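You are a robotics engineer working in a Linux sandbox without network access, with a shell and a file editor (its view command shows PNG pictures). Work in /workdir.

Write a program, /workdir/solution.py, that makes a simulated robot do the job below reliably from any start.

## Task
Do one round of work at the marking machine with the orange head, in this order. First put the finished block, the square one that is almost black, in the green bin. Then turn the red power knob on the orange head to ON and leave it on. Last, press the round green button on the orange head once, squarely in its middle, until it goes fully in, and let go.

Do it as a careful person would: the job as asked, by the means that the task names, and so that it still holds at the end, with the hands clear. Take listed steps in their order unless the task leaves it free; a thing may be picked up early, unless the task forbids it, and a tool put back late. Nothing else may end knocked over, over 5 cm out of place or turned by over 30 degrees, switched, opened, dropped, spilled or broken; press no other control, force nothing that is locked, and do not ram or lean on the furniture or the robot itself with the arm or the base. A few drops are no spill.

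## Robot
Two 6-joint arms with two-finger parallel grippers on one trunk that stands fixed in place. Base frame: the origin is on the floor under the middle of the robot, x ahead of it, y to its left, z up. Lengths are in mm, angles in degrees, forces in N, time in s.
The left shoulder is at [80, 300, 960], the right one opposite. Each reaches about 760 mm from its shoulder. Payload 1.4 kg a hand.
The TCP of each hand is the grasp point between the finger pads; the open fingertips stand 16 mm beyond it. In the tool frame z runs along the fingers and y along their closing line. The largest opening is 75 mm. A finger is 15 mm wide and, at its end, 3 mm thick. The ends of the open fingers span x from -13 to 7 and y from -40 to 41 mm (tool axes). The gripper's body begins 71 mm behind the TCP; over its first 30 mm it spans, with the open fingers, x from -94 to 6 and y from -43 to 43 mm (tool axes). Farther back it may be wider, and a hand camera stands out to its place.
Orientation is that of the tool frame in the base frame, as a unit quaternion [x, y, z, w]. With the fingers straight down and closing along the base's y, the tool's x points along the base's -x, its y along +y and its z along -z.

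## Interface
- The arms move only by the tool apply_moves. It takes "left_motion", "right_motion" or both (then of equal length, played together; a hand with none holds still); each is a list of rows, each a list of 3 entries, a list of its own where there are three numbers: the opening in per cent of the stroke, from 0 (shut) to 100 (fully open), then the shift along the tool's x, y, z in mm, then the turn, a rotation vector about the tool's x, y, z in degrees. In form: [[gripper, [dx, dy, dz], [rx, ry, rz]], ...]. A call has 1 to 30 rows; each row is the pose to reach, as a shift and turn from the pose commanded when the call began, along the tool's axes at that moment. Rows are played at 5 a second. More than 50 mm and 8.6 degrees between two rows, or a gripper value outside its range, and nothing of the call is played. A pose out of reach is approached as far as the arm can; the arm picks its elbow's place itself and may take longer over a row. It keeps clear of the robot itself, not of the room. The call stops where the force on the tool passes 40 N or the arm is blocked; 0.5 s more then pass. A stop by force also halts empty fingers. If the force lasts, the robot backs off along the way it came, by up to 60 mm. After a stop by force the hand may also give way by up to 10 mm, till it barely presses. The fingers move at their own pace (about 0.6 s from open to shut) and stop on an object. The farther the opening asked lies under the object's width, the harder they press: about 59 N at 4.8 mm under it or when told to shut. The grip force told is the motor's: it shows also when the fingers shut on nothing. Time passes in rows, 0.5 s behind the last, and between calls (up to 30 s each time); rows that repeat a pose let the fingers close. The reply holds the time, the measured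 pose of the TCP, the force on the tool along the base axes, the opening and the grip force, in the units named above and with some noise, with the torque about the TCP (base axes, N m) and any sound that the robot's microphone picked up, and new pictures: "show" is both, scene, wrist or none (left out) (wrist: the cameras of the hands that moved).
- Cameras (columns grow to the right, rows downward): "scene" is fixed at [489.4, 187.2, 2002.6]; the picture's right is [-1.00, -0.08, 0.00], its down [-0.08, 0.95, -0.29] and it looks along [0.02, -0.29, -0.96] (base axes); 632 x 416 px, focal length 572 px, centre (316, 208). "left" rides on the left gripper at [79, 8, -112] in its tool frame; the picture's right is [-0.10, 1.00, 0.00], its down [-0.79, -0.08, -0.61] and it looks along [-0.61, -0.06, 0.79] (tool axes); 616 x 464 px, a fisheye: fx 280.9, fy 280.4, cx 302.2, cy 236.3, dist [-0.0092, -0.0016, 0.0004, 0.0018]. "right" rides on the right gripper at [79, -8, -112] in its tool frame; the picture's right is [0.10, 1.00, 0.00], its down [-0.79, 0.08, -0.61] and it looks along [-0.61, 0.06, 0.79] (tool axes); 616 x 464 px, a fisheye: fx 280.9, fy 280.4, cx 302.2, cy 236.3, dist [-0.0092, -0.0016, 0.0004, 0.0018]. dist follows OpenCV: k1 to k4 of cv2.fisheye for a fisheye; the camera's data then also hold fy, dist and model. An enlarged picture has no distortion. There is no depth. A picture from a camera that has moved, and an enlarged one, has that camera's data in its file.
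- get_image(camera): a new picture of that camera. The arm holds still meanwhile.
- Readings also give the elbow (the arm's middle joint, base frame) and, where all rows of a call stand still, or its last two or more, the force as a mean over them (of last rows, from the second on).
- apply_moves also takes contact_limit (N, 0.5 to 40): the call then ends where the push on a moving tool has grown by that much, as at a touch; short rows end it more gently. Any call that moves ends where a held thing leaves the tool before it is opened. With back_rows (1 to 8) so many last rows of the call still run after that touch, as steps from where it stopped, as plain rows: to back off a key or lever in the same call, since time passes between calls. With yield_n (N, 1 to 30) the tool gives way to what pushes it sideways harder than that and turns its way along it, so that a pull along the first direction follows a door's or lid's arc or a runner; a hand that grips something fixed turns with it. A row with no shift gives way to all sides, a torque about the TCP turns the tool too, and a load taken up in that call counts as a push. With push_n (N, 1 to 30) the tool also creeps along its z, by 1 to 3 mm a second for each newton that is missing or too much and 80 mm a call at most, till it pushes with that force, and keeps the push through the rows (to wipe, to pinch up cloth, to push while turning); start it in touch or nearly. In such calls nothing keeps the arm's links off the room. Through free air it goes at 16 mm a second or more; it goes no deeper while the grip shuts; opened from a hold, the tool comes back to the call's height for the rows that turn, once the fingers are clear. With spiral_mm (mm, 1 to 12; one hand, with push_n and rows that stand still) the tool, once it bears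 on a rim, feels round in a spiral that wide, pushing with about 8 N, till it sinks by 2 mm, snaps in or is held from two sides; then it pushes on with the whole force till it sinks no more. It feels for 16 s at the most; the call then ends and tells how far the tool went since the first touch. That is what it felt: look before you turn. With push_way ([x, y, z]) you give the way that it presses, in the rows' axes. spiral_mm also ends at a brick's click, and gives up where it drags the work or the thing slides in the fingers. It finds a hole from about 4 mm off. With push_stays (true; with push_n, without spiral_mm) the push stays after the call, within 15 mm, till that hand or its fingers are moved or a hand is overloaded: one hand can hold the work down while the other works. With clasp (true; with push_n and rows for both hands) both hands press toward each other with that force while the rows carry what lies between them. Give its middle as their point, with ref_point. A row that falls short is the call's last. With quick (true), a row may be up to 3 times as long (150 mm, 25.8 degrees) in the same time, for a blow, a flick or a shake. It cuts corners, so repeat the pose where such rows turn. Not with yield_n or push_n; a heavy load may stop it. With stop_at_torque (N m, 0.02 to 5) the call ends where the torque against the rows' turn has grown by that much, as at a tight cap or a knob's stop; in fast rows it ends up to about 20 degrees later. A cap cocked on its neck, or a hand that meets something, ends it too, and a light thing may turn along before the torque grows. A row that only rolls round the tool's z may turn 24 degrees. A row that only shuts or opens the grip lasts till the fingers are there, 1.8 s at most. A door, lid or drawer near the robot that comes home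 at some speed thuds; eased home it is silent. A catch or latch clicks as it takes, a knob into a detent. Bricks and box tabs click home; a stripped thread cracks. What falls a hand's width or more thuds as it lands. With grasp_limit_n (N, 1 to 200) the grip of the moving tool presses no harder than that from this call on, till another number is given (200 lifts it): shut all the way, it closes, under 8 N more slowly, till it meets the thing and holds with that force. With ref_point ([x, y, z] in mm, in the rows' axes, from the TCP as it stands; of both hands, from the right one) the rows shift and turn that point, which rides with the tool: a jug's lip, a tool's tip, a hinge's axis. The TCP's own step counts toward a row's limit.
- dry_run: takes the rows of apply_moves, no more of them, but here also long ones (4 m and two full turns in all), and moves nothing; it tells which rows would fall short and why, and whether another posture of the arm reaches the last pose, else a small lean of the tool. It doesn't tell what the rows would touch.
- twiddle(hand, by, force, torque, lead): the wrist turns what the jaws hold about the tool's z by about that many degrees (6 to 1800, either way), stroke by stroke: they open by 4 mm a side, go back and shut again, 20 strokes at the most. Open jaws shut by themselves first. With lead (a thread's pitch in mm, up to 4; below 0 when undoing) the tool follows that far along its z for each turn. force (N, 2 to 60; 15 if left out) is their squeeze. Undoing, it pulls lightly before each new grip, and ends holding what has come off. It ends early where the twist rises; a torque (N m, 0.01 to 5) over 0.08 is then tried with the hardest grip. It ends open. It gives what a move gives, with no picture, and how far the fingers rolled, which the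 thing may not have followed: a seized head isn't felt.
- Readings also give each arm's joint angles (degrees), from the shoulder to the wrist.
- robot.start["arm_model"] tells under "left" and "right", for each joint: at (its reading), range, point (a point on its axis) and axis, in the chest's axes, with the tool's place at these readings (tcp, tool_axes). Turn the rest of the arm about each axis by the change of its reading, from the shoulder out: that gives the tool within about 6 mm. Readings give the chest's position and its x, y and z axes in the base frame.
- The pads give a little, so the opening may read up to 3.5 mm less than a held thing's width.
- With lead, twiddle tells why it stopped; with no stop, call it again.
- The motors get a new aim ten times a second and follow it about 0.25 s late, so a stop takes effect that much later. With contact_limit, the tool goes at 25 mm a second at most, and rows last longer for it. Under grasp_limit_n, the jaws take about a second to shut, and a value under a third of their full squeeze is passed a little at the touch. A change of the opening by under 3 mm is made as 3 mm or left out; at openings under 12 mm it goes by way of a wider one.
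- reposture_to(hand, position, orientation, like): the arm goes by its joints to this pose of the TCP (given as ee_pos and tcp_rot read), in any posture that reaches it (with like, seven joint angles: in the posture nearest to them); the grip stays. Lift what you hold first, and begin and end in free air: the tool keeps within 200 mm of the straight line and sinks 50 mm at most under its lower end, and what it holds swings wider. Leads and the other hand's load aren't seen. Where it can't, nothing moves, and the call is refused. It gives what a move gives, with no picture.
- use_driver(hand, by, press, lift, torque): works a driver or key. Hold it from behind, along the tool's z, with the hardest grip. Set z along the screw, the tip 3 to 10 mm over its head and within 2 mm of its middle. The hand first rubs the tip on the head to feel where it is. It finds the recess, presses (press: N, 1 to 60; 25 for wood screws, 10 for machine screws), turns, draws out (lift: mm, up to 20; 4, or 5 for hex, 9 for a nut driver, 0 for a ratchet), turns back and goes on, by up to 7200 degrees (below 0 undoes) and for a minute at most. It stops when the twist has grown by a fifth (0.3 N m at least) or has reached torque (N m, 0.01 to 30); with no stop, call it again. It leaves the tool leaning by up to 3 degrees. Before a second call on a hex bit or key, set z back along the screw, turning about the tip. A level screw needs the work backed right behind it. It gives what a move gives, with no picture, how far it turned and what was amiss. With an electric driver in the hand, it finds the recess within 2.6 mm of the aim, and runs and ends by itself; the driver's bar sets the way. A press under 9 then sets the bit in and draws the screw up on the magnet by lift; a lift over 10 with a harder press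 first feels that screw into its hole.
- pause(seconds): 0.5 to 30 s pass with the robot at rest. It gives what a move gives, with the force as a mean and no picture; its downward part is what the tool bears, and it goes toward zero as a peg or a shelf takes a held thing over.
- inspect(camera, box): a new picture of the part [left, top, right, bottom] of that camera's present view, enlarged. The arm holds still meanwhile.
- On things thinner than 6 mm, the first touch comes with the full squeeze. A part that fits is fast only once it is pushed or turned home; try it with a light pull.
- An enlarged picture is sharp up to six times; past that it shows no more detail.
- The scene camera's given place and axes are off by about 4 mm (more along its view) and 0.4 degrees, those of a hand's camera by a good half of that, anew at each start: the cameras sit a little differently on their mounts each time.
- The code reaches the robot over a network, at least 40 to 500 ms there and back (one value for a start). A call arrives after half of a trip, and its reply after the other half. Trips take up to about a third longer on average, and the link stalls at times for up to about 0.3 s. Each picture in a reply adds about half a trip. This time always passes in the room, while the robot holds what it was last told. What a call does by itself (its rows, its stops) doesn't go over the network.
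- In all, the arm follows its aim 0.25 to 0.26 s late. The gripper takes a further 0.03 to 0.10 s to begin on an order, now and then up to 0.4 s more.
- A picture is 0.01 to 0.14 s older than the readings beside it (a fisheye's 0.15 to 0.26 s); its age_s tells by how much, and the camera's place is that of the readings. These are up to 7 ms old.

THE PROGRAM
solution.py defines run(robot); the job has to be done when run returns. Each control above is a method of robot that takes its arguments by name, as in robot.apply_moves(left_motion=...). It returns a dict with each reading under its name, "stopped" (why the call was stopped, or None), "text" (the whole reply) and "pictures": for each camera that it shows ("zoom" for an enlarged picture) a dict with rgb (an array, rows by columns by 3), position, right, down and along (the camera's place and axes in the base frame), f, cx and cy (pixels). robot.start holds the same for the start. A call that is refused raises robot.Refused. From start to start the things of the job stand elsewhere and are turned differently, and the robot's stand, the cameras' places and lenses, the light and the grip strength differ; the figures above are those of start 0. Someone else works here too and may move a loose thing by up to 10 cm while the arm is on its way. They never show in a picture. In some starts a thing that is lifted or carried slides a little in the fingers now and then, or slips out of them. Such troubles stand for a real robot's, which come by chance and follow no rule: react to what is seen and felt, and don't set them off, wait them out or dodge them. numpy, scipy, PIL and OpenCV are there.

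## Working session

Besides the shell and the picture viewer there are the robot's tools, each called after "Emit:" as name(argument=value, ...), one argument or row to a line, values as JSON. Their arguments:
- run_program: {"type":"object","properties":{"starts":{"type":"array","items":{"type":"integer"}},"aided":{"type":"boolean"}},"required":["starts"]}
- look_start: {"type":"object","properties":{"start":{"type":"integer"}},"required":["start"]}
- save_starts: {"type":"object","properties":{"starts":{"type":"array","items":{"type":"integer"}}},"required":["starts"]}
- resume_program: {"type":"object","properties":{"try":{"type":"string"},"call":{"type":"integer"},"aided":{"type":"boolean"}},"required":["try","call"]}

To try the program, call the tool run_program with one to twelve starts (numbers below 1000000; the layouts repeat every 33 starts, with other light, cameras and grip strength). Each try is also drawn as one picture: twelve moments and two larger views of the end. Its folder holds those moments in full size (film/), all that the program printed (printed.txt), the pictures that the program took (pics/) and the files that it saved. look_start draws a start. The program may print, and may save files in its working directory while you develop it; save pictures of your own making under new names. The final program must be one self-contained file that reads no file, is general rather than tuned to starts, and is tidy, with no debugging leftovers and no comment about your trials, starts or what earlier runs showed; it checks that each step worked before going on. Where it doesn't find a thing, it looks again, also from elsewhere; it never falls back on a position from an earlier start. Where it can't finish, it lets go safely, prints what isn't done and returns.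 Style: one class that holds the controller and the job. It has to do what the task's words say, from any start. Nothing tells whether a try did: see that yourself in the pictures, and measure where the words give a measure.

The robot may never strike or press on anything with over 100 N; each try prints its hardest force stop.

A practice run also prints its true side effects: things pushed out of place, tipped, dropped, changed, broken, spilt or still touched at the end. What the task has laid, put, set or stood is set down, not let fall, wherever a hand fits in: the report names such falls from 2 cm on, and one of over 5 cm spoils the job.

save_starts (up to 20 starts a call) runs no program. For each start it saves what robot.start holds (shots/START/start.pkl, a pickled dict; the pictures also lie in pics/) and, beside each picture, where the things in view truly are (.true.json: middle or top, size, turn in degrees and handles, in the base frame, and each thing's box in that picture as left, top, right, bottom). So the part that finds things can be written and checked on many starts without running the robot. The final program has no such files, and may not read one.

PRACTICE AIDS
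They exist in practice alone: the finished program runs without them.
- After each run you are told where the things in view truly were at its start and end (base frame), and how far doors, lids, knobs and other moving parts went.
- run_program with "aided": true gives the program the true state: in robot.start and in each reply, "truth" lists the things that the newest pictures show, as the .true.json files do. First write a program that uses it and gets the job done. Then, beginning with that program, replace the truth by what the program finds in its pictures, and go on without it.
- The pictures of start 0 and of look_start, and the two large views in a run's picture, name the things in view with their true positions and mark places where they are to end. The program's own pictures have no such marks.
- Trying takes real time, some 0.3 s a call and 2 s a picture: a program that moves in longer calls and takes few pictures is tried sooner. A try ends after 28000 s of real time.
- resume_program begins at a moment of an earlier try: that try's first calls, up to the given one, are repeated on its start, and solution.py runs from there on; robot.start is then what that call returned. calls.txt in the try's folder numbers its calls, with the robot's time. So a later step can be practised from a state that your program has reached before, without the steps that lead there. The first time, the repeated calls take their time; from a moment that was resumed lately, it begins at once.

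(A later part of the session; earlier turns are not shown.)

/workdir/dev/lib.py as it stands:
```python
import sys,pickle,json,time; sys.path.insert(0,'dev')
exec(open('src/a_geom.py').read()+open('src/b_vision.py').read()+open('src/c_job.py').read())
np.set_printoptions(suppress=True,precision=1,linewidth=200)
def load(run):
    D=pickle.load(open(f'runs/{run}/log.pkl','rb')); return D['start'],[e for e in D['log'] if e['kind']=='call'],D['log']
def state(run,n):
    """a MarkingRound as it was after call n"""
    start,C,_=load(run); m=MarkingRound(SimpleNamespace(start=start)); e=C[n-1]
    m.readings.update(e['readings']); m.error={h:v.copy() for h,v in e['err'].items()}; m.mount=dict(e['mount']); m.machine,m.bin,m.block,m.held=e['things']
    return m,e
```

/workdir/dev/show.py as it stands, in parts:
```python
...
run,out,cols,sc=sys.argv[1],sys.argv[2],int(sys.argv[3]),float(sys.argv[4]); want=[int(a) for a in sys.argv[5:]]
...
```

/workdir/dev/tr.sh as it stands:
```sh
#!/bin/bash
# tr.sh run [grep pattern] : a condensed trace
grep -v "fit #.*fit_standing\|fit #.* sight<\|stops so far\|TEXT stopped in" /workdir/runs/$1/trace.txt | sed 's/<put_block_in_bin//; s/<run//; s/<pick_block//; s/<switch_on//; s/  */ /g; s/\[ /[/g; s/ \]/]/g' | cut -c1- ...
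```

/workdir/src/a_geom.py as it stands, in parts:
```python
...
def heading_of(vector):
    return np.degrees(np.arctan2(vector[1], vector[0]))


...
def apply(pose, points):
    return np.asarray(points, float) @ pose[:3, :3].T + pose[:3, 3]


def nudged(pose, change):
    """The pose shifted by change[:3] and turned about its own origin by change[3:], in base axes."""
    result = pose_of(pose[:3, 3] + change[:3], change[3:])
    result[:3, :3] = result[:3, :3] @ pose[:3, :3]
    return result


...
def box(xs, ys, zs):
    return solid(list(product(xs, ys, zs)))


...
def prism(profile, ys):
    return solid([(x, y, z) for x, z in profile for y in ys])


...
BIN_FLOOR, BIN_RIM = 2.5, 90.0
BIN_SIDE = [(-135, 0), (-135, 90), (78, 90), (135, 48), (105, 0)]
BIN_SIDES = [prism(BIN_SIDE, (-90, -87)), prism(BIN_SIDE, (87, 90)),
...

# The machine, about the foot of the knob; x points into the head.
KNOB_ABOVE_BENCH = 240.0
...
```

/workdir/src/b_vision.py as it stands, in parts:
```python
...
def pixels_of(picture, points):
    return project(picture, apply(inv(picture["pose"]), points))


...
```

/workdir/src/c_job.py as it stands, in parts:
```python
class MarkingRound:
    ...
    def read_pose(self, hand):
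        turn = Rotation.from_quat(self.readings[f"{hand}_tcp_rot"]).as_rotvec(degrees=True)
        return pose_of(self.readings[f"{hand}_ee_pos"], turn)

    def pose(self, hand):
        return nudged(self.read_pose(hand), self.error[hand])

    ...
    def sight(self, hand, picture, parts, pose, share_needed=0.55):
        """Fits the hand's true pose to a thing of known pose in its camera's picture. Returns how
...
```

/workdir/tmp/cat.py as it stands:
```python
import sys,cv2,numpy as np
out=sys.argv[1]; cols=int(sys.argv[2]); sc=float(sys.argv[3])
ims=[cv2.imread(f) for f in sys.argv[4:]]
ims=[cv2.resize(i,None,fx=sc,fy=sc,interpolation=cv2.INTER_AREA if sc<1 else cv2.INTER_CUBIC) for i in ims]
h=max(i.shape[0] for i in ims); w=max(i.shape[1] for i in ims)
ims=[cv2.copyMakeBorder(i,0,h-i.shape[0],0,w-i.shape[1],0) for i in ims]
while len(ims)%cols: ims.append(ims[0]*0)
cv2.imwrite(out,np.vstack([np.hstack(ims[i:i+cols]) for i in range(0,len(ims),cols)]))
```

View /workdir/tmp/b31.png

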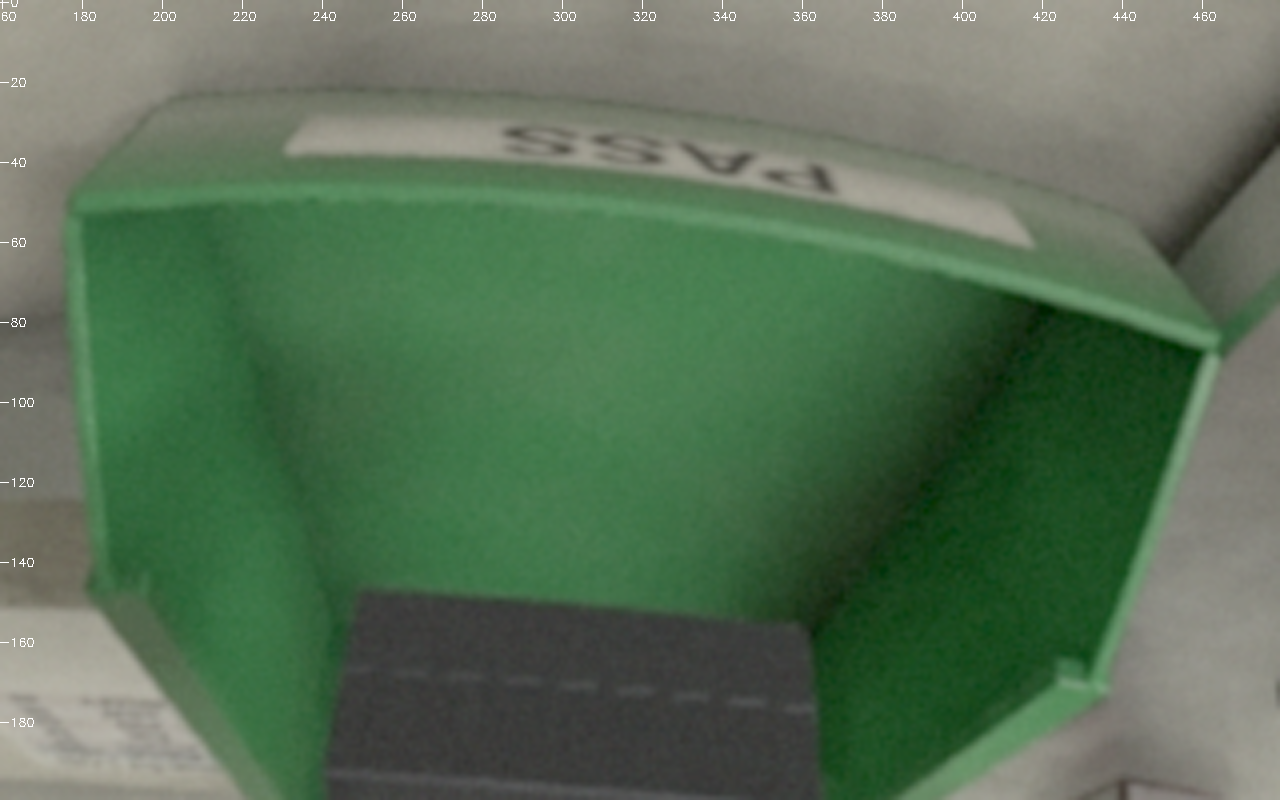

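View /workdir/tmp/b10.png

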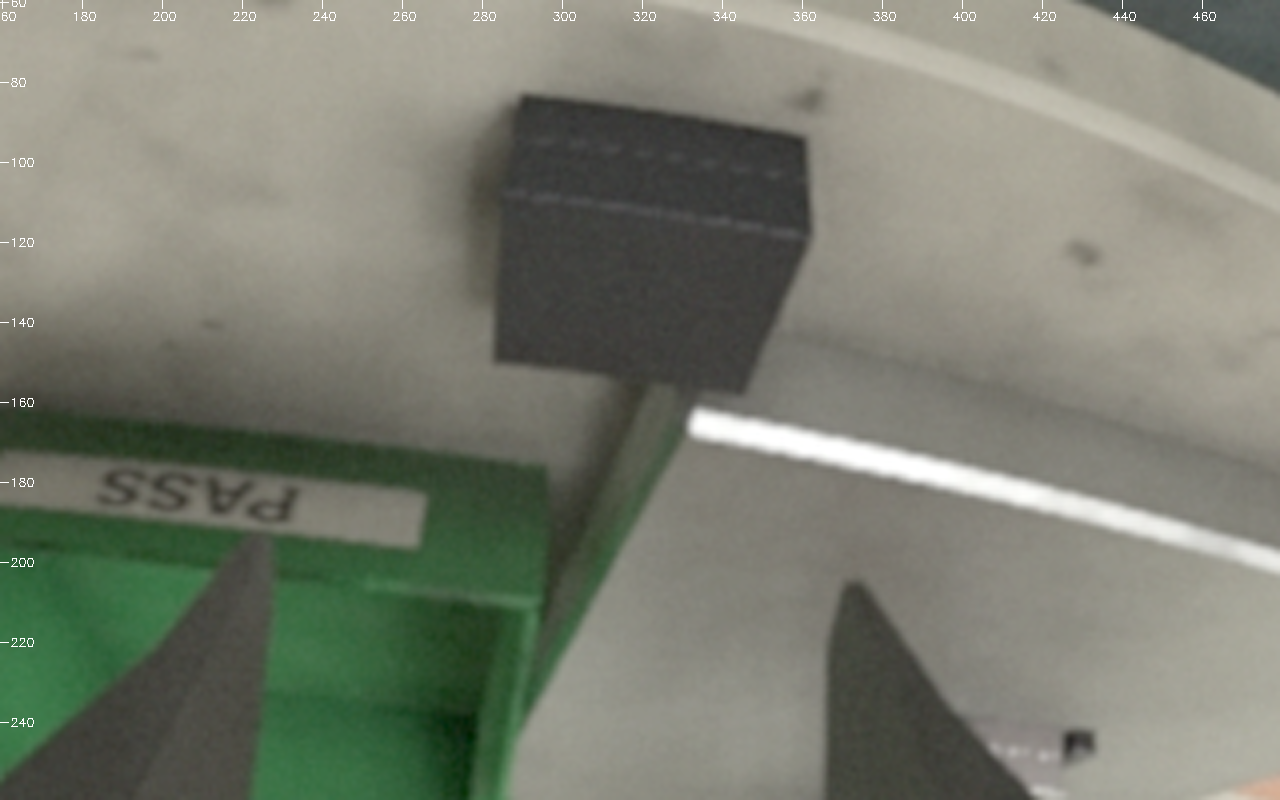

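View /workdir/tmp/b28.png

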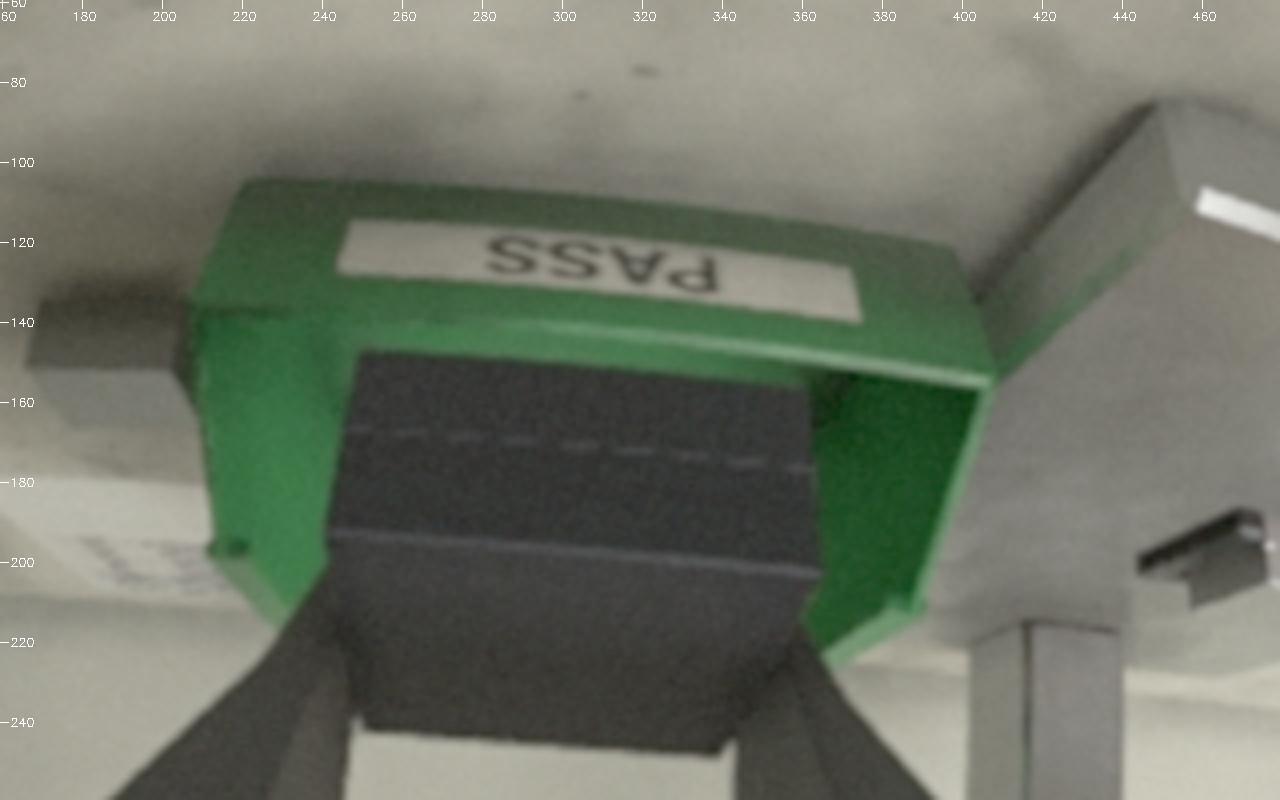

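```bash
cd /workdir && cat > dev/t1.py <<'E'
exec(open('dev/lib.py').read())
V={28:dict(foot=[(220.8,104),(397.5,121.5)],lip=[(207.5,136),(407.3,154)],top=[(211,198),(391,213.3)],rim=[(228.5,217),(367,226)]),
   31:dict(foot=[(200.5,24.5),(440,53)],lip=[(177.5,48.5),(464,84)],top=[(181,148),(437,172.5)],rim=[(219,198),(390,198)])}
P={}
for n in V:
    m,e=state('010_start7',n); P[n]=(dict(e['reply']['pictures']['right']),m.read_pose('right'),m.mount['right'],m.bin)
def res(x):
    xf,zl,xt=x[:3]; r=[]
    for k,n in enumerate(V):
        pic,rp,mt,B=P[n]; pic['pose']=nudged(rp,x[3:9]+k*x[9:15])@mt
        for s,j in ((1,0),(-1,1)):
            for name,p in (('foot',(xf,90*s,0)),('lip',(135,90*s,zl)),('top',(xt,93*s,90)),('rim',(x[15+2*k+j],93*s,90))):
                r+=list((pixels_of(pic,apply(B,p))-V[n][name][j])/0.5)
    return np.array(r+list(x[3:9]/[20,20,20,5,5,5])+list(x[9:15]/[3,3,3,.7,.7,.7]))
s=least_squares(res,[105,48,78]+[0]*12+[0,0,0,0]); print(s.x); print(res(s.x)); print(np.sqrt(np.diag(inv(s.jac.T@s.jac))))
E
python3 dev/t1.py
```

```text
[116.4  45.   81.9  -5.4  -6.   -8.6  -1.3  -1.1   1.1   0.9   0.3   0.7   0.9  -0.    0.6 -17.   -4.7 -62.8 -11.7]
[-0.5  1.1  0.3 -1.6 -0.4  1.4  0.4 -0.4  0.2  0.7  0.8 -0.3 -0.7 -0.5 -0.2 -0.4  0.7 -2.4 -0.5  0.5 -0.6  1.2  1.1 -0.9 -1.4  0.7 -0.2  1.1 -0.1 -2.2  1.2  2.  -0.3 -0.3 -0.4 -0.3 -0.2  0.2  0.3
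  0.1  0.2  1.2 -0.   0.8]
[0.5 0.4 0.6 0.7 0.9 0.8 0.2 0.3 0.3 0.7 1.  0.7 0.2 0.3 0.3 3.2 2.5 2.5 1.4]
```

```bash
cd /workdir && python3 - <<'E'
import re
s=open('src/a_geom.py').read()
old=s[s.index('BIN_SIDE = '):s.index('# The machine, about')]
new='''BIN_SIDE = [(-135, 0), (-135, 90), (82, 90), (135, 45), (117, 0)]
BIN_SIDES = [prism(BIN_SIDE, (-90, -87)), prism(BIN_SIDE, (87, 90)),
             box((-135, 82), (-93, -80), (86, 90)), box((-135, 82), (80, 93), (86, 90))]
BIN = BIN_SIDES + [prism([(-135, 0), (-135, 90), (135, 45), (117, 0)], (-90, 90))]
BIN_WALLS = BIN_SIDES + [box((-135, -132), (-90, 90), (0, 90)),
                         prism([(114, 0), (117, 0), (135, 45), (132, 45)], (-90, 90))]

'''
open('src/a_geom.py','w').write(s.replace(old,new))
E
cat > dev/t_bin.py <<'E'
exec(open('dev/lib.py').read())
import glob
for run in sys.argv[1:]:
    start,C,L=load(run)
    ns=sorted({e['n'] for e in L if e['kind']=='fit' and e['who'].startswith('sight<sight_bin')})
    for n in ns[:6]:
        m,e=state(run,n); pic=dict(e['reply']['pictures']['right']); pic['pose']=m.pose('right')@m.mount['right']
        old=[f['share'] for f in L if f['kind']=='fit' and f['n']==n and f['who'].startswith('sight<sight_bin')][0]
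        e0=m.error['right'].copy()
        sh=m.sight('right',pic,{'green':BIN},m.bin,0.0)
        print(run,n,'held' if m.held is not None else '    ','h%.0f'%heading_of(m.bin[:3,0]),'old %.2f new %.2f'%(old,sh),m.error['right'],'d',m.error['right']-e0)
E
python3 dev/t_bin.py 010_start7 010_start10 010_start12 010_start6 010_start5 010_start16 010_start18
```

```text
010_start7 10      h-178 old 0.80 new 0.87 [-3.3 -8.8 -5.8 -1.6 -1.2  1. ] d [-3.3 -8.8 -5.8 -1.6 -1.2  1. ]
010_start7 28 held h-178 old 0.79 new 0.88 [ -4.2  -4.8 -11.   -1.5  -1.5   0.6] d [ -5.3   2.2 -11.2   0.2  -0.9  -0.6]
010_start7 31 held h-178 old 0.51 new 0.47 [-13.5  -3.5 -18.2  -1.2  -1.    0.6] d [-20.1   0.7 -17.6   0.4  -2.2  -0. ]
010_start7 35 held h-178 old 0.72 new 0.78 [ -3.7  -6.4 -10.6  -1.5  -1.4   0.3] d [-10.3  -2.2 -10.    0.1  -2.6  -0.3]
010_start7 37 held h-178 old 0.54 new 0.49 [-3.  -3.6 -9.  -0.8 -0.8  0. ] d [-10.4   2.6  -8.6   0.7  -2.   -0.3]
010_start7 41 held h-178 old 0.69 new 0.76 [ -3.8  -6.5 -11.7  -1.5  -1.8   0.3] d [-11.3  -0.3 -11.3   0.   -3.   -0.1]
010_start10 10      h174 old 0.69 new 0.74 [ -3.8 -13.   -2.9  -1.2  -1.    2.6] d [ -3.8 -13.   -2.9  -1.2  -1.    2.6]
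010_start10 27 held h174 old 0.65 new 0.75 [ -5.8 -13.5  -4.7  -2.3   0.5   3. ] d [ -7.6   2.4 -10.7  -0.6   0.8  -0.5]
010_start10 29 held h174 old 0.53 new 0.51 [ -5.8 -10.8  -3.8  -1.7   0.6   2.9] d [-7.8  8.8 -5.3 -0.8 -0.6 -1.4]
010_start10 33 held h174 old 0.68 new 0.78 [ -5.  -13.1  -3.1  -2.    1.1   2.9] d [-7.   6.6 -4.5 -1.  -0.1 -1.5]
010_start10 35 held h174 old 0.55 new 0.55 [ -5.8 -10.4  -4.1  -2.    0.5   2.9] d [-9.8  5.2 -8.2 -0.7 -1.9 -0.4]
010_start10 39 held h174 old 0.69 new 0.77 [ -5.1 -10.9  -2.9  -2.3   1.1   2.3] d [-9.1  4.7 -7.  -0.9 -1.4 -1. ]
010_start12 10      h-178 old 0.83 new 0.90 [ -8.6 -17.3  -5.5   1.2   2.   -2.8] d [ -8.6 -17.3  -5.5   1.2   2.   -2.8]
010_start12 31 held h-178 old 0.76 new 0.91 [ -8.1 -11.2  -9.1   2.2   1.1  -2.1] d [ -5.    7.7 -10.2   0.7  -1.4   0.1]
010_start12 33 held h-178 old 0.53 new 0.43 [-20.7 -12.2 -20.1   2.6  -0.   -1.4] d [-20.7   0.5 -18.1   0.1  -2.4   0.2]
010_start12 37 held h-179 old 0.81 new 0.89 [ -8.8 -14.3 -11.2   2.3   0.1  -2.1] d [-8.8 -1.6 -9.2 -0.2 -2.3 -0.5]
010_start12 39 held h-179 old 0.53 new 0.44 [-20.2 -11.8 -20.6   2.5   0.4  -1.6] d [-22.6   3.4 -20.    0.   -2.5   0.2]
010_start12 43 held h-179 old 0.81 new 0.86 [ -8.6 -15.3 -12.1   2.5   0.   -1.9] d [-10.9  -0.1 -11.6   0.1  -2.9  -0.1]
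010_start6 10      h-179 old 0.80 new 0.82 [-19.    7.8   6.7   0.1   0.8  -5.5] d [-19.    7.8   6.7   0.1   0.8  -5.5]
010_start6 34 held h-179 old 0.75 new 0.81 [-8.  -2.7 -7.3  2.1  0.7 -1. ] d [  6.1  -8.2 -19.6   0.4   0.3   4.4]
010_start6 37 held h-179 old 0.54 new 0.58 [-9.5  0.4 -8.   2.2 -1.3 -0.8] d [-9.4  5.2 -5.4 -0.5 -2.8 -0.6]
010_start6 41 held h-179 old 0.78 new 0.86 [-7.9 -1.9 -8.1  2.3  0.1 -0.8] d [-7.8  2.9 -5.5 -0.3 -1.4 -0.6]
010_start6 44 held h-179 old 0.63 new 0.67 [-8.   2.3 -7.5  2.8  0.2 -0.7] d [-9.7  3.8 -7.4  0.5 -1.8  0.3]
010_start5 10      h0 old 0.80 new 0.79 [-8.2 -1.1 -1.1  0.2  2.  -0.8] d [-8.2 -1.1 -1.1  0.2  2.  -0.8]
010_start5 31      h0 old 0.80 new 0.76 [-8.1 -1.6 -1.3  0.2  2.2 -0.6] d [ 0.1  0.1  2.1 -0.2  0.9 -0.3]
010_start5 50 held h0 old 0.88 new 0.87 [ -8.5  -4.9 -10.3   0.2   1.3   0.4] d [-0.6 -4.3 -6.5 -0.2 -0.3  0.5]
010_start5 52 held h0 old 0.87 new 0.82 [ -9.9  -1.6 -18.1  -0.3   3.1   0.7] d [-1.5  3.3 -8.  -0.5  1.7  0.2]
010_start16 10      h3 old 0.75 new 0.71 [11.   1.8 -8.4 -1.4  3.9 -0.5] d [11.   1.8 -8.4 -1.4  3.9 -0.5]
010_start16 24      h3 old 0.75 new 0.69 [  9.7  -2.  -11.8  -1.4   2.7   0. ] d [ 0.4 -2.6 -1.9 -0.4 -0.   0.2]
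010_start16 48 held h3 old 0.71 new 0.67 [ 10.    2.6 -19.2  -1.2   3.1   0.5] d [-0.3  2.2 -8.1  0.2 -0.1 -0. ]
010_start16 51 held h3 old 0.80 new 0.65 [  7.7   3.3 -19.3  -1.3   3.4   0.6] d [-2.5  0.9 -0.3 -0.1  0.1  0.1]
010_start18 10      h0 old 0.73 new 0.73 [-3.6  0.   1.  -0.9  2.6 -0.6] d [-3.6  0.   1.  -0.9  2.6 -0.6]
010_start18 39      h0 old 0.73 new 0.68 [ 1.2 -5.5 -4.7 -1.2  2.8  1.4] d [ 3.  -2.4 -1.1 -0.7  1.   1.2]
010_start18 66 held h0 old 0.83 new 0.85 [ -1.6  -3.9 -12.1  -1.4   1.6   1.3] d [-1.8 -1.5 -6.1  0.1 -0.4 -0.8]
010_start18 69 held h0 old 0.86 new 0.74 [ -2.2  -0.9 -11.2  -1.5   2.3   1.4] d [-0.6  3.   0.4 -0.2  0.5  0.1]
```

```bash
cd /workdir && nproc && cat > dev/t_bin2.py <<'E'
exec(open('dev/lib.py').read())
from multiprocessing import Pool
S=[]
for run,ns in (('010_start7',(10,28)),('010_start10',(10,27)),('010_start12',(10,31)),('010_start6',(34,41)),('010_start5',(10,50,52)),('010_start16',(10,48,51)),('010_start18',(66,69))):
    for n in ns:
        m,e=state(run,n); pic=dict(e['reply']['pictures']['right']); pic['pose']=m.pose('right')@m.mount['right']
        m.sight('right',pic,{'green':BIN},m.bin,0.0); pic['pose']=m.pose('right')@m.mount['right']
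        S.append((m,pic,m.error['right'].copy()))
def model(xf=117,zl=45,xt=82,xfl=None,ft=4,fi=80,fo=93,w=90,zb=90,xl=135):
    xfl=xfl or xt
    side=[(-135,0),(-135,90),(xt,90),(xl,zl),(xf,0)]
    return [prism(side,(-w,-w+3)),prism(side,(w-3,w)),box((-135,xfl),(-fo,-fi),(90-ft,90)),box((-135,xfl),(fi,fo),(90-ft,90)),prism([(-135,0),(-135,zb),(xl,zl),(xf,0)],(-w,w))]
def score(kw):
    B=model(**kw); out=[]
    for m,pic,err in S:
        m.error['right']=err.copy(); out.append(m.sight('right',pic,{'green':B},m.bin,0.0))
    return kw,np.mean(out[:8]),np.mean(out[8:]),out
T=[{},dict(xt=78),dict(xt=86),dict(zl=48),dict(zl=42),dict(xf=120),dict(xf=114),dict(ft=2.5),dict(fi=82),dict(xfl=78),dict(w=89),dict(w=91),dict(zb=87),dict(xt=78,zl=48)]
with Pool() as p:
    for kw,a,b,o in p.map(score,T): print(kw,'%.3f %.3f'%(a,b),(np.array(o)*100).round())
E
OMP_NUM_THREADS=1 python3 dev/t_bin2.py; python3 dev/show.py 010_start16 tmp/a.png 2 1 48 51
```

```text
2
{} 0.828 0.773 [82. 88. 72. 74. 90. 90. 83. 84. 81. 89. 82. 70. 70. 68. 84. 75.]
{'xt': 78} 0.805 0.774 [84. 82. 72. 76. 90. 85. 76. 80. 78. 85. 88. 72. 71. 67. 83. 74.]
{'xt': 86} 0.820 0.755 [89. 85. 70. 72. 91. 84. 80. 85. 79. 86. 79. 71. 73. 64. 81. 70.]
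{'zl': 48} 0.836 0.804 [84. 90. 77. 73. 89. 88. 83. 85. 79. 89. 85. 73. 74. 75. 84. 84.]
{'zl': 42} 0.784 0.769 [87. 82. 67. 68. 89. 82. 72. 80. 76. 89. 86. 72. 73. 65. 82. 72.]
{'xf': 120} 0.800 0.773 [84. 75. 72. 71. 90. 82. 82. 82. 81. 89. 82. 70. 70. 68. 84. 75.]
{'xf': 114} 0.816 0.773 [86. 87. 69. 73. 87. 88. 82. 82. 81. 89. 82. 70. 70. 68. 84. 75.]
{'ft': 2.5} 0.827 0.756 [87. 85. 73. 71. 90. 91. 82. 83. 79. 85. 79. 70. 72. 66. 81. 74.]
{'fi': 82} 0.835 0.781 [86. 87. 71. 77. 90. 93. 82. 83. 79. 88. 85. 70. 76. 70. 82. 76.]
{'xfl': 78} 0.841 0.781 [88. 89. 70. 76. 90. 90. 82. 88. 79. 90. 84. 75. 73. 69. 83. 72.]
{'w': 89} 0.799 0.730 [80. 80. 71. 71. 90. 87. 78. 83. 76. 74. 79. 75. 64. 66. 76. 72.]
{'w': 91} 0.852 0.784 [86. 88. 73. 73. 93. 91. 87. 89. 84. 88. 83. 74. 75. 62. 88. 73.]
{'zb': 87} 0.813 0.774 [86. 88. 69. 74. 82. 90. 79. 84. 80. 89. 82. 73. 74. 64. 84. 72.]
{'xt': 78, 'zl': 48} 0.837 0.817 [88. 86. 74. 73. 90. 88. 83. 88. 80. 85. 88. 76. 75. 80. 83. 85.]
```

View /workdir/tmp/a.png

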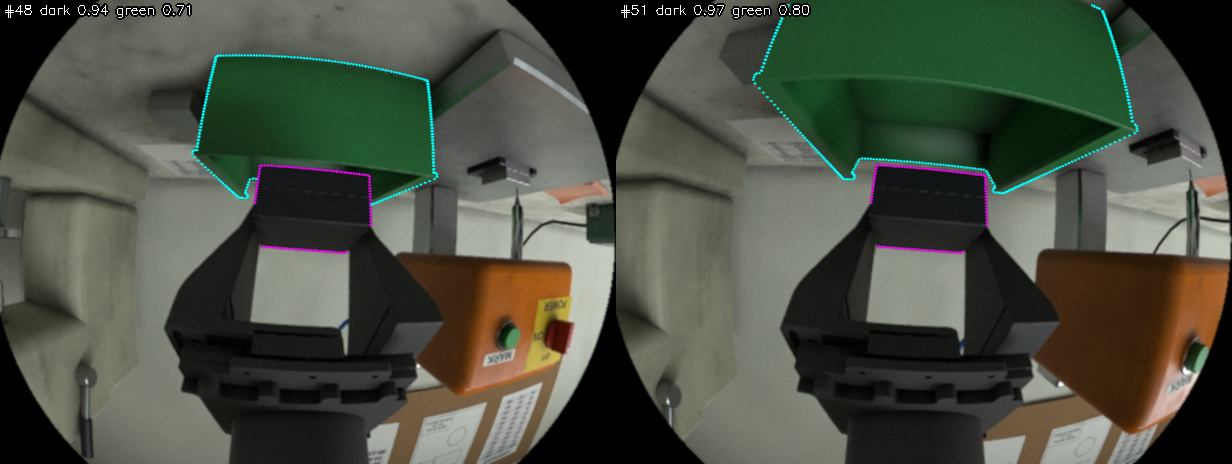

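```bash
cd /workdir && grep -E "reach_for_block|plan_grip|find_block|STOP|sight " runs/009_start2/trace.txt | grep -v "fit_standing" | sed 's/<put_block_in_bin//; s/<pick_block//; s/  */ /g' | cut -c1-170 | head -60
```

```text
 find_block [ 582.4 -111.3 860.7] h56.7
 plan_grip [ 578. -118. 867.7] tilt 45 h57 open 66 score 8.2
#9 t10.8 travel<reach_for_block r to [ 558.6 -147.5 953. ] miss [-2. -5.4 7.9 0.4 -0.1 -0.5] lead [ 0.5 5. -5.3] F [-4. -2. -0.] g 75.0
 fit #10 sight<sight_bin<reach_for_block green 0.56 [-1.2 -4.6 1.5 -0.6 1.1 0.1]
 sight 0.56 error [-1.2 -4.6 1.5 -0.6 1.1 0.1] at [ 555.4 -157.5 962.4]
 fit #10 sight<sight_bin<reach_for_block green 0.38 [ 0.5 1. 2.3 -2.1 -5.2 -1.9]
 sight 0.00 error [-1.2 -4.6 1.5 -0.6 1.1 0.1] at [ 555.4 -157.5 962.4]
 plan_grip [ 580.4 -113.6 872.5] tilt 45 h57 open 66 score 8.6
#13 t15.5 reach_for_block r to [ 564.9 -137.3 940.8] miss [ 1.3 2.5 3.5 0.4 -0.7 0.7] lead [-1.5 2. -9.5] F [ 1. -1. 2.] g 66.0
 fit #14 sight<sight_block<reach_for_block dark 0.83 [ 0.4 -0.9 -1.2 0.2 -0.2 -0.1]
 sight 0.83 error [-0.9 -5.5 0.4 -0.5 0.9 -0. ] at [ 566.6 -135.7 943.1]
#15 t17.6 reach_for_block r to [ 571.1 -127.8 913.5] miss [ 0.4 -0.7 -0.7 0.1 -0.4 -0.1] lead [-1.9 2.6 -8.8] F [ 1. -0. 2.] g 66.0
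 fit #16 sight<sight_block<reach_for_block dark 0.81 [ 0.1 -0.1 0.1 -0.2 -0.1 -0. ]
 sight 0.81 error [-0.7 -5.5 0.4 -0.6 0.8 -0. ] at [ 571.7 -128.5 912.8]
#17 t19.4 reach_for_block r to [ 575.2 -121.6 895.5] miss [-4.1 0.8 -5.2 -0.6 1. 0.2] lead [ 2.2 1.8 -3.5] F [-1. -1. 1.] g 66.0
#18 t20.5 reach_for_block r to [ 575.2 -121.6 895.5] miss [ 0.8 0.8 -1.8 -0.3 0.1 -0.1] lead [ 1.4 0.9 -1.7] F [-5. -2. -0.] g 66.0
#19 t21.7 reach_for_block r to [ 575.2 -121.6 895.5] miss [ 1. 0.3 -1.5 -0.2 0.2 -0.1] lead [ 0.4 0.6 -0.2] F [-2. -0. 0.] g 66.0
#20 t22.9 reach_for_block r to [ 575.2 -121.6 895.5] miss [ 1.2 -0.2 -1.1 -0.2 0.2 -0.1] lead [-0.8 0.7 0.9] F [1. 0. 1.] g 66.0
#21 t24.0 reach_for_block r to [ 575.2 -121.6 895.5] miss [ 0.3 0.5 -5.1 0.3 -0.1 -0.2] lead [-1.1 0.2 6. ] F [ 4. 1. -0.] g 66.0
#22 t25.4 reach_for_block r to [ 575.2 -121.6 895.5] miss [-2.7 1.6 -1.4 0.2 0.7 0.3] lead [ 1.6 -1.5 7.5] F [-2. -1. -3.] g 66.0
 fit #23 sight<sight_block<reach_for_block dark 0.74 [-0.4 1.3 -1.2 -0.1 0.1 -0. ]
 sight 0.74 error [-1.1 -4.3 -0.8 -0.7 0.9 -0. ] at [ 572.1 -118.7 892.9]
#24 t27.2 reach_for_block r to [ 580.4 -113.6 872.5] miss [ 1. -1.5 12.8 0.4 -0.8 0.3] lead [ 0.6 0. -5.3] F [-5. -1. 0.] g 66.0
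#25 t28.3 reach_for_block r to [ 580.4 -113.6 872.5] miss [ 3.8 -1.3 4.6 0.2 -1.1 -0.3] lead [-3.2 1.3 -9.9] F [-1. -1. 2.] g 66.0
#26 t29.5 reach_for_block r to [ 580.4 -113.6 872.5] miss [ 1.2 -0.5 -0.4 -0. -0.3 -0.1] lead [-4.4 1.7 -9.5] F [-1. -1. 1.] g 66.0
 fit #27 sight<sight_block<reach_for_block dark 0.46 [ 0.4 -1.8 7.5 0.8 -0.3 0.4]
 sight 0.00 error [-1.1 -4.3 -0.8 -0.7 0.9 -0. ] at [ 581.6 -114.1 872.1]
 find_block [ 582.4 -111.4 862. ] h-33.2
 plan_grip [ 578. -118.1 869. ] tilt 45 h57 open 66 score 8.2
#37 t44.1 travel<reach_for_block r to [ 558.6 -147.7 954.3] miss [-2.6 -7.4 7.2 0.3 -0.5 -1.1] lead [ 2.5 3.8 -2.3] F [-8. -1. -2.] g 75.0
 fit #38 sight<sight_bin<reach_for_block green 0.62 [-0.3 0. 2.9 -0.1 0.3 -0.2]
 sight 0.62 error [-1.5 -4.2 2.1 -0.8 1.2 -0.2] at [ 555.7 -155.1 964.5]
 fit #38 sight<sight_bin<reach_for_block green 0.52 [ 3.3 0.1 0.3 -0.3 -6.6 -0.4]
 sight 0.00 error [-1.5 -4.2 2.1 -0.8 1.2 -0.2] at [ 555.7 -155.1 964.5]
 plan_grip [ 580.2 -113.1 872.9] tilt 45 h57 open 66 score 8.9
#41 t48.8 reach_for_block r to [ 564.6 -136.8 941.2] miss [-0.1 1.1 0.3 0.4 0.1 0.3] lead [ 2.8 2.2 -2.9] F [-4. -0. 0.] g 66.0
 fit #42 sight<sight_block<reach_for_block dark 0.82 [ 0.3 -0.8 -1.2 0.4 -0.2 0.1]
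 sight 0.82 error [-1.2 -5. 0.8 -0.5 0.9 -0.1] at [ 564.8 -136.5 940.3]
#43 t50.5 reach_for_block r to [ 570.9 -127.3 913.9] miss [ 3. 0.4 6.3 0.2 -1. 0.2] lead [-0.2 1.8 -9.2] F [0. 0. 3.] g 66.0
#44 t51.7 reach_for_block r to [ 570.9 -127.3 913.9] miss [ 0.2 1. -1.3 -0.1 0. -0.1] lead [-0.4 0.9 -7.9] F [-0. -1. 1.] g 66.0
 fit #45 sight<sight_block<reach_for_block dark 0.81 [ 0.2 -0. -0.1 -0.2 -0.1 -0.1]
 sight 0.81 error [-0.9 -5.1 0.7 -0.7 0.9 -0.2] at [ 571.3 -126.4 912.5]
#46 t53.4 reach_for_block r to [ 574.9 -121.1 896. ] miss [-0.8 -1.4 -4.7 -0.5 0.8 -0.2] lead [ 0.4 2.3 -3.2] F [-2. -1. 1.] g 66.0
#47 t54.6 reach_for_block r to [ 574.9 -121.1 896. ] miss [ 1. 0.2 -3.9 -0.1 0.3 -0.1] lead [-0.6 2.1 0.7] F [ 1. -0. -0.] g 66.0
#48 t55.8 reach_for_block r to [ 574.9 -121.1 896. ] miss [ 1.3 0.7 -4.1 0. 0.1 -0.1] lead [-2. 1.5 4.8] F [4. 1. 1.] g 66.0
#49 t56.9 reach_for_block r to [ 574.9 -121.1 896. ] miss [ 0.6 -0. -3.7 -0. 0.1 -0.1] lead [-2.6 1.5 8.4] F [ 5. 0. -0.] g 66.0
#50 t58.1 reach_for_block r to [ 574.9 -121.1 896. ] miss [-1. 0.1 0.9 -0. 0.1 -0.1] lead [-1.7 1.4 7.5] F [ 2. -0. -2.] g 66.0
 fit #51 sight<sight_block<reach_for_block dark 0.78 [-0. -0.3 -1.1 -0.1 -0. -0.1]
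 sight 0.78 error [-0.9 -5.4 -0.4 -0.8 0.8 -0.3] at [ 574. -121.4 895.8]
#52 t59.9 reach_for_block r to [ 580.2 -113.1 872.9] miss [-0.7 -0.7 13.1 0.2 -0.8 0.4] lead [-1. 2.2 -5.6] F [-0. -1. 1.] g 66.0
#53 t61.0 reach_for_block r to [ 580.2 -113.1 872.9] miss [-0.9 0.4 -0.4 0.1 0.1 0.3] lead [-0.1 1.8 -5.2] F [-6. -1. 2.] g 66.0
 fit #54 sight<sight_block<reach_for_block dark 0.44 [ 0.1 -0.4 8.3 0.7 -0.1 0.6]
 sight 0.00 error [-0.9 -5.4 -0.4 -0.8 0.8 -0.3] at [ 579.3 -112.8 872.6]
 find_block [ 582.3 -111.4 861.6] h56.8
 plan_grip [ 577.9 -118.1 868.6] tilt 45 h57 open 66 score 8.2
#63 t74.5 travel<reach_for_block r to [ 558.6 -147.7 953.9] miss [-4.8 -1.1 2.9 0.5 0.1 -1.3] lead [ 4.3 1.2 -0.4] F [-5. -1. -1.] g 75.0
 fit #64 sight<sight_bin<reach_for_block green 0.70 [-0.4 1.1 2.2 0.1 0.2 0.2]
 sight 0.70 error [-1.4 -4.3 1.7 -0.6 1. -0.1] at [ 553.3 -147.7 959. ]
 fit #64 sight<sight_bin<reach_for_block green 0.58 [ 1.1 2. 1.5 -0.1 -6.4 0.1]
 sight 0.58 error [ 0.1 -3.4 1. -0.8 -5.6 -0.3] at [ 554.8 -146.8 958.3]
```

```bash
cd /workdir && grep -E "sight_block|plan_grip|find_block|STOP|fit_block|PART|plan_way|sees_" runs/010_start9/trace.txt | grep -v "fit_standing" | sed 's/<put_block_in_bin//; s/<pick_block//; s/  */ /g' | cut -c1-150 | head -70; for s in 5 6 16 18; do echo == $s;  grep -E "sight_block|plan_grip|find_block|STOP|PART|sees_" runs/010_start$s/trace.txt | grep -v "fit_standing" | sed 's/<put_block_in_bin//; s/<pick_block//; s/<reach_for_block//;s/  */ /g' | cut -c1-110; done
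```

```text
 fit_block [ 565.2 -168. 850.1] h61.6 0.74
 find_block [ 565.2 -168. 850.1] h61.6
 plan_grip [ 563.5 -167. 857.1] tilt 45 h-28 open 66 score 8.6
 fit_block [ 566.4 -167.5 855.3] h-27.9 0.95
 plan_grip [ 564.6 -166.5 862.3] tilt 45 h-28 open 66 score 8.7
 fit #14 sight<sight_block<reach_for_block dark 0.96 [-0.7 2.4 -0.4 0.2 0.1 0.2]
 fit #17 sight<sight_block<reach_for_block dark 0.00 [0. 0. 0. 0. 0. 0.]
 sees_block_in_bin False
 fit_block [553.7 -98.3 853.9] h60.7 0.81
 fit_block [980.4 152.2 868. ] h50.9 0.47
 fit_block [ 662.8 -269.6 854.4] h16.5 0.07
 fit_block [989.1 231.4 867.5] h57.2 0.29
 find_block [553.7 -98.3 853.9] h60.7
 plan_grip [ 546.9 -110.6 860.9] tilt 45 h61 open 66 score 7.1
 fit_block [554.4 -95.7 854.5] h60.7 0.90
 plan_grip [ 547.5 -107.9 861.5] tilt 45 h61 open 66 score 7.1
 fit #34 sight<sight_block<reach_for_block dark 0.88 [-0.1 -0.1 -0.3 0.2 -0.4 0.1]
 fit #36 sight<sight_block<reach_for_block dark 0.84 [ 0.3 -0.8 -0.3 -0.2 0.1 0.1]
 fit #38 sight<sight_block<reach_for_block dark 0.78 [ 0.2 0.7 -0.2 -0. -0.1 0.2]
 fit #40 sight<sight_block<reach_for_block dark 0.47 [ 0. 0. 7.8 0.9 -0.3 0.1]
 sees_block_in_bin False
 fit_block [553.7 -98.2 853.4] h60.8 0.79
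 fit_block [980.5 152.3 867.9] h51.0 0.47
 fit_block [ 686.7 -262.3 854.4] h22.8 0.08
 fit_block [989.5 232.1 867.3] h57.3 0.34
 find_block [553.7 -98.2 853.4] h60.8
 plan_grip [ 546.9 -110.4 860.4] tilt 45 h61 open 66 score 7.1
 fit_block [554.2 -95.5 854.4] h60.6 0.88
 plan_grip [ 547.4 -107.7 861.4] tilt 45 h61 open 66 score 7.1
 fit #58 sight<sight_block<reach_for_block dark 0.88 [ 0. -0.5 -0.7 0.2 -0.2 0.1]
 fit #61 sight<sight_block<reach_for_block dark 0.81 [ 0.1 0.4 0.5 -0.1 -0. 0.1]
 fit #63 sight<sight_block<reach_for_block dark 0.78 [ 0.4 0. -0.5 -0.1 -0.1 0.3]
 fit #65 sight<sight_block<reach_for_block dark 0.46 [ 0.1 -0.2 6.4 1.1 -0.4 0.1]
 sees_block_in_bin False
 fit_block [553.4 -98. 853.1] h-29.7 0.83
 fit_block [970. 139.1 867.7] h50.9 0.45
 fit_block [ 683.2 -257.9 854.9] h49.7 0.05
 fit_block [989.3 231.5 867.8] h57.2 0.34
 find_block [553.4 -98. 853.1] h-29.7
 plan_grip [ 549.4 -105. 860.1] tilt 45 h60 open 66 score 7.2
 fit_block [553.8 -95.4 854.9] h60.1 0.86
 plan_grip [ 546.9 -107.5 861.9] tilt 45 h60 open 66 score 7.2
 fit #83 sight<sight_block<reach_for_block dark 0.88 [ 0. -0.6 -0.2 0.3 -0.1 0. ]
 fit #85 sight<sight_block<reach_for_block dark 0.84 [ 0.4 0.3 -0.2 -0.2 -0.1 0.3]
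 fit #92 sight<sight_block<reach_for_block dark 0.77 [-0.6 1. -1.3 0. -0. 0.2]
 fit #95 sight<sight_block<reach_for_block dark 0.47 [ 0.5 -0.9 8. 0.7 -0.3 0.3]
 sees_block_in_bin False
 fit_block [553.4 -98.1 853.2] h60.3 0.83
 fit_block [969.4 138.4 867.8] h50.7 0.45
 fit_block [ 686.4 -253. 855.2] h82.5 0.06
 fit_block [988.9 231.1 868. ] h57.2 0.29
 find_block [553.4 -98.1 853.2] h60.3
 plan_grip [ 549.4 -105. 860.2] tilt 45 h60 open 66 score 7.2
 fit_block [553.9 -95.5 855.1] h60.1 0.89
 plan_grip [ 546.9 -107.6 862.1] tilt 45 h60 open 66 score 7.2
 fit #112 sight<sight_block<reach_for_block dark 0.90 [-0. -0.8 -0.5 0.2 -0.2 0.2]
 fit #114 sight<sight_block<reach_for_block dark 0.80 [ 0.2 0.5 -0. -0.2 -0.1 -0. ]
 fit #121 sight<sight_block<reach_for_block dark 0.77 [-0.4 1.1 -1.3 -0. -0. 0.2]
 fit #128 sight<sight_block<reach_for_block dark 0.71 [ 0.4 -0.9 0.1 0.1 -0.1 -0.8]
 plan_way_in [ 700.5 -162.9 862.4] tilt 46 h3 S 512 lowest 0 centre fall 0 room 8 held [-7. 0. 13.6] 0.5s
 plan_way_in [ 702.2 -162.8 863.2] tilt 48 h3 S 512 lowest 0 centre fall 1 room 5 held [-7.8 -0.2 14.9] 0.5s
 plan_way_in [ 699.3 -163. 862.6] tilt 46 h3 S 512 lowest 0 centre fall 0 room 7 held [-7.5 -0.1 14.4] 0.6s
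 PART at [ 714.9 -163.2 856.5] lowest -1 gap 49.9
 sees_block_in_bin True
== 5
 find_block [ 582.1 -226.2 859.2] h-3.8
 plan_grip [ 580.1 -226.1 866.2] tilt 35 h-4 open 75.0 score 12.3
 plan_grip [ 580.8 -224.3 868.4] tilt 35 h-3 open 75.0 score 12.3
 fit #13 sight<sight_block dark 0.94 [-0.4 -0.3 -0.3 0.1 -0.1 0.1]
 fit #16 sight<sight_block dark 0.95 [ 0.6 0.7 0. -0.1 0.1 0.1]
 sees_block_in_bin False
 find_block [ 582.2 -226.3 858.9] h-3.4
 plan_grip [ 580.2 -226.2 865.9] tilt 35 h-3 open 75.0 score 8.3
 plan_grip [ 581.1 -224.7 868.4] tilt 35 h-3 open 75.0 score 8.3
 fit #34 sight<sight_block dark 0.96 [ 0.1 -0.8 -0.5 0.2 -0.4 -0. ]
 fit #37 sight<sight_block dark 0.93 [ 0.2 2.1 0.1 -0.1 0.3 0.3]
 fit #41 sight<sight_block dark 0.94 [ 0.1 0.1 -0.2 0.2 0.1 -0.1]
 fit #43 sight<sight_block dark 0.92 [ 0.1 0.2 -0. -0.1 0.1 0. ]
 PART at [ 733. -179.5 868.7] lowest -3 gap 49.7
 sees_block_in_bin True
== 6
 find_block [ 569.8 -261.6 852.6] h92.2
 plan_grip [ 567.8 -261.7 859.6] tilt 35 h2 open 75.0 score 12.7
 plan_grip [ 558. -250.5 882.3] tilt 35 h-1 open 75.0 score 12.5
 fit #13 sight<sight_block dark 0.96 [-2.5 -3.7 -1.7 1.7 -1.8 0.2]
 fit #15 sight<sight_block dark 0.97 [ 0.3 -0.5 0.4 -0. 0.2 -0.3]
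 fit #22 sight<sight_block dark 0.96 [ 0.5 0.3 -0.7 -0.1 0. 0.2]
 fit #24 sight<sight_block dark 0.99 [-0.1 1.6 0.2 -0. 0.1 0.1]
 PART at [ 752.9 -160.1 875.9] lowest 1 gap 49.8
 sees_block_in_bin True
== 16
 find_block [ 587. -234.7 852.6] h102.6
 plan_grip [ 585.1 -235.1 859.6] tilt 35 h13 open 75.0 score 12.5
 plan_grip [ 584.3 -232.6 864.9] tilt 35 h12 open 75.0 score 12.6
 fit #12 sight<sight_block dark 0.93 [-0.6 -0.3 -0.3 0.2 -0.5 0.1]
 fit #15 sight<sight_block dark 0.22 [ 8.4 -24.7 -29. 0.4 -2.3 1. ]
 sees_block_in_bin False
 find_block [ 612.5 -172.4 855.6] h11.8
 plan_grip [ 610.6 -172.8 862.6] tilt 35 h12 open 75.0 score 12.7
 plan_grip [ 610.6 -171.6 865.1] tilt 35 h11 open 75.0 score 12.7
 fit #27 sight<sight_block dark 0.89 [-0.1 -0.3 0.4 -0. -0.2 0.3]
 fit #29 sight<sight_block dark 0.88 [ 0.6 -0.1 -0.1 -0.1 0.3 0. ]
 fit #36 sight<sight_block dark 0.85 [-0.2 0.9 -1.5 0. 0.2 0.1]
 fit #40 sight<sight_block dark 0.74 [-0.1 1.7 1.2 0. -0. 0.2]
 PART at [ 762.5 -213.6 869.3] lowest 1 gap 49.9
 sees_block_in_bin True
== 18
 find_block [ 573.2 -257.8 857.6] h28.6
 plan_grip [ 571.4 -258.8 864.6] tilt 35 h29 open 75.0 score 11.8
 plan_grip [ 569.7 -257.2 869.2] tilt 35 h28 open 75.0 score 11.8
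 fit #13 sight<sight_block dark 0.96 [ 0.3 -0.8 -0.7 0.3 -0. 0. ]
 fit #15 sight<sight_block dark 0.94 [ 0.5 0.1 -0.1 -0.1 0.2 0.1]
 fit #21 sight<sight_block dark 0.94 [ 0.5 0.8 -0.6 0. 0.1 0.1]
 fit #24 sight<sight_block dark 0.93 [ 0.1 -0.9 0.2 -0.2 -0.1 -0.2]
 STOP stopped in row 7 (right hand): the held thing left the tool; the commanded pose is now the measured one
 PART at [ 605.2 -176.5 1015.8] lowest 142 gap 0.0
 sees_block_in_bin False
 find_block [ 617.7 -163.3 858.1] h-12.2
 plan_grip [ 604. -160.4 865.1] tilt 45 h-12 open 75.0 score 7.7
 plan_grip [ 609.5 -162. 869.6] tilt 45 h-11 open 66 score 8.6
 fit #43 sight<sight_block dark 0.88 [-0.9 3.2 0.3 -0.3 -0. 0.4]
 fit #46 sight<sight_block dark 0.81 [ 0.9 -0.5 -0.4 0.2 0.1 -0.1]
 fit #53 sight<sight_block dark 0.74 [ 0.1 -1. -0.7 0. 0.1 -0.1]
 fit #57 sight<sight_block dark 0.62 [ 0.1 1.3 0.4 0. -0.2 0.4]
 PART at [ 746.5 -179.2 868.2] lowest 0 gap 49.8
 sees_block_in_bin True
```

```bash
cd /workdir && python3 dev/show.py 010_start9 tmp/a.png 3 0.7 38 40 128; python3 dev/show.py 009_start2 tmp/b.png 3 0.7 10 27 64; python3 tmp/cat.py tmp/c.png 1 1 tmp/a.png tmp/b.png; dev/tr.sh 010_start5 | sed -n 12,32p
```

```text
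 fit_block [582.8 -224.4 861.4] h-3.4 0.96
 plan_grip [580.8 -224.3 868.4] tilt 35 h-3 open 75.0 score 12.3
#12 t12.9 reach_for_block r to [557.9 -222.9 941.1] miss [2.1 0.2 -0.1 0.1 -0.6 -0.4] lead [1.8 2.1 -1.4] F [-2. 1. 0.] g 74.9
 sight 0.94 error [-8.8 -2.4 -3.4 0.5 1.2 -0.4] at [559.6 -223.1 940.8]
#14 t14.8 reach_for_block r to [567.1 -223.5 912.] miss [2.8 0.8 5.9 0.1 -0.8 -0.2] lead [-1. 1.4 -7.4] F [3. 1. 2.] g 74.9
#15 t15.9 reach_for_block r to [567.1 -223.5 912.] miss [-0.4 0.9 -2.4 -0.2 0.5 0.1] lead [-0.7 0.5 -5.] F [-5. -0. -1.] g 74.9
 sight 0.95 error [-8.2 -1.7 -3.4 0.4 1.3 -0.3] at [567.3 -221.9 909.7]
#17 t17.8 reach_for_block r to [573.1 -223.8 892.9] miss [0.3 1.6 3.1 -0.2 -0.3 0.6] lead [-1. -1.1 -8.1] F [-1. 1. 2.] g 74.9
#18 t19.0 reach_for_block r to [573.1 -223.8 892.9] miss [0.5 0.3 -2.7 -0.2 0.2 0.2] lead [-1.5 -1.4 -5.3] F [0. 1. 2.] g 74.9
#19 t20.1 reach_for_block r to [573.1 -223.8 892.9] miss [0.3 -0. -2.9 -0.1 0.2 0.1] lead [-1.8 -1.4 -2.4] F [1. 1. 2.] g 74.9
#20 t21.4 reach_for_block r to [573.1 -223.8 892.9] miss [-0.3 0.7 -3.4 0.1 0.4 0.] lead [-1.5 -2. 1.1] F [4. 1. 1.] g 74.9
#21 t22.5 reach_for_block r to [573.1 -223.8 892.9] miss [-1. -0.1 -4.4 -0.1 0.5 -0.1] lead [-0.5 -1.9 5.5] F [5. 2. 0.] g 74.9
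#22 t23.7 reach_for_block r to [573.1 -223.8 892.9] miss [-2.2 -0.6 -4.5 -0.1 0.8 -0.] lead [1.7 -1.3 10.] F [1. 1. -2.] g 74.9
#23 t26.1 travel<go_to_lookout r to [542.8 -222.7 979.7] miss [1.5 -2.3 0.8 0.3 -0.3 -0.3] lead [0.2 1. 9.3] F [-1. -2. -2.] g 74.9
#24 t28.5 travel<go_to_lookout r to [390. -330. 1040.] miss [4.7 0.4 7.7 -0.2 -1. -0.2] lead [-4.5 0.6 1.6] F [4. -0. 2.] g 74.9
 find_bin [773.9 -169.2 850.2] h0.1
 sees_block_in_bin False
 fit_block [582.2 -226.3 858.9] h-3.4 0.96
 darkness 0.20
 find_block [582.2 -226.3 858.9] h-3.4
 plan_grip [580.2 -226.2 865.9] tilt 35 h-3 open 75.0 score 8.3
```

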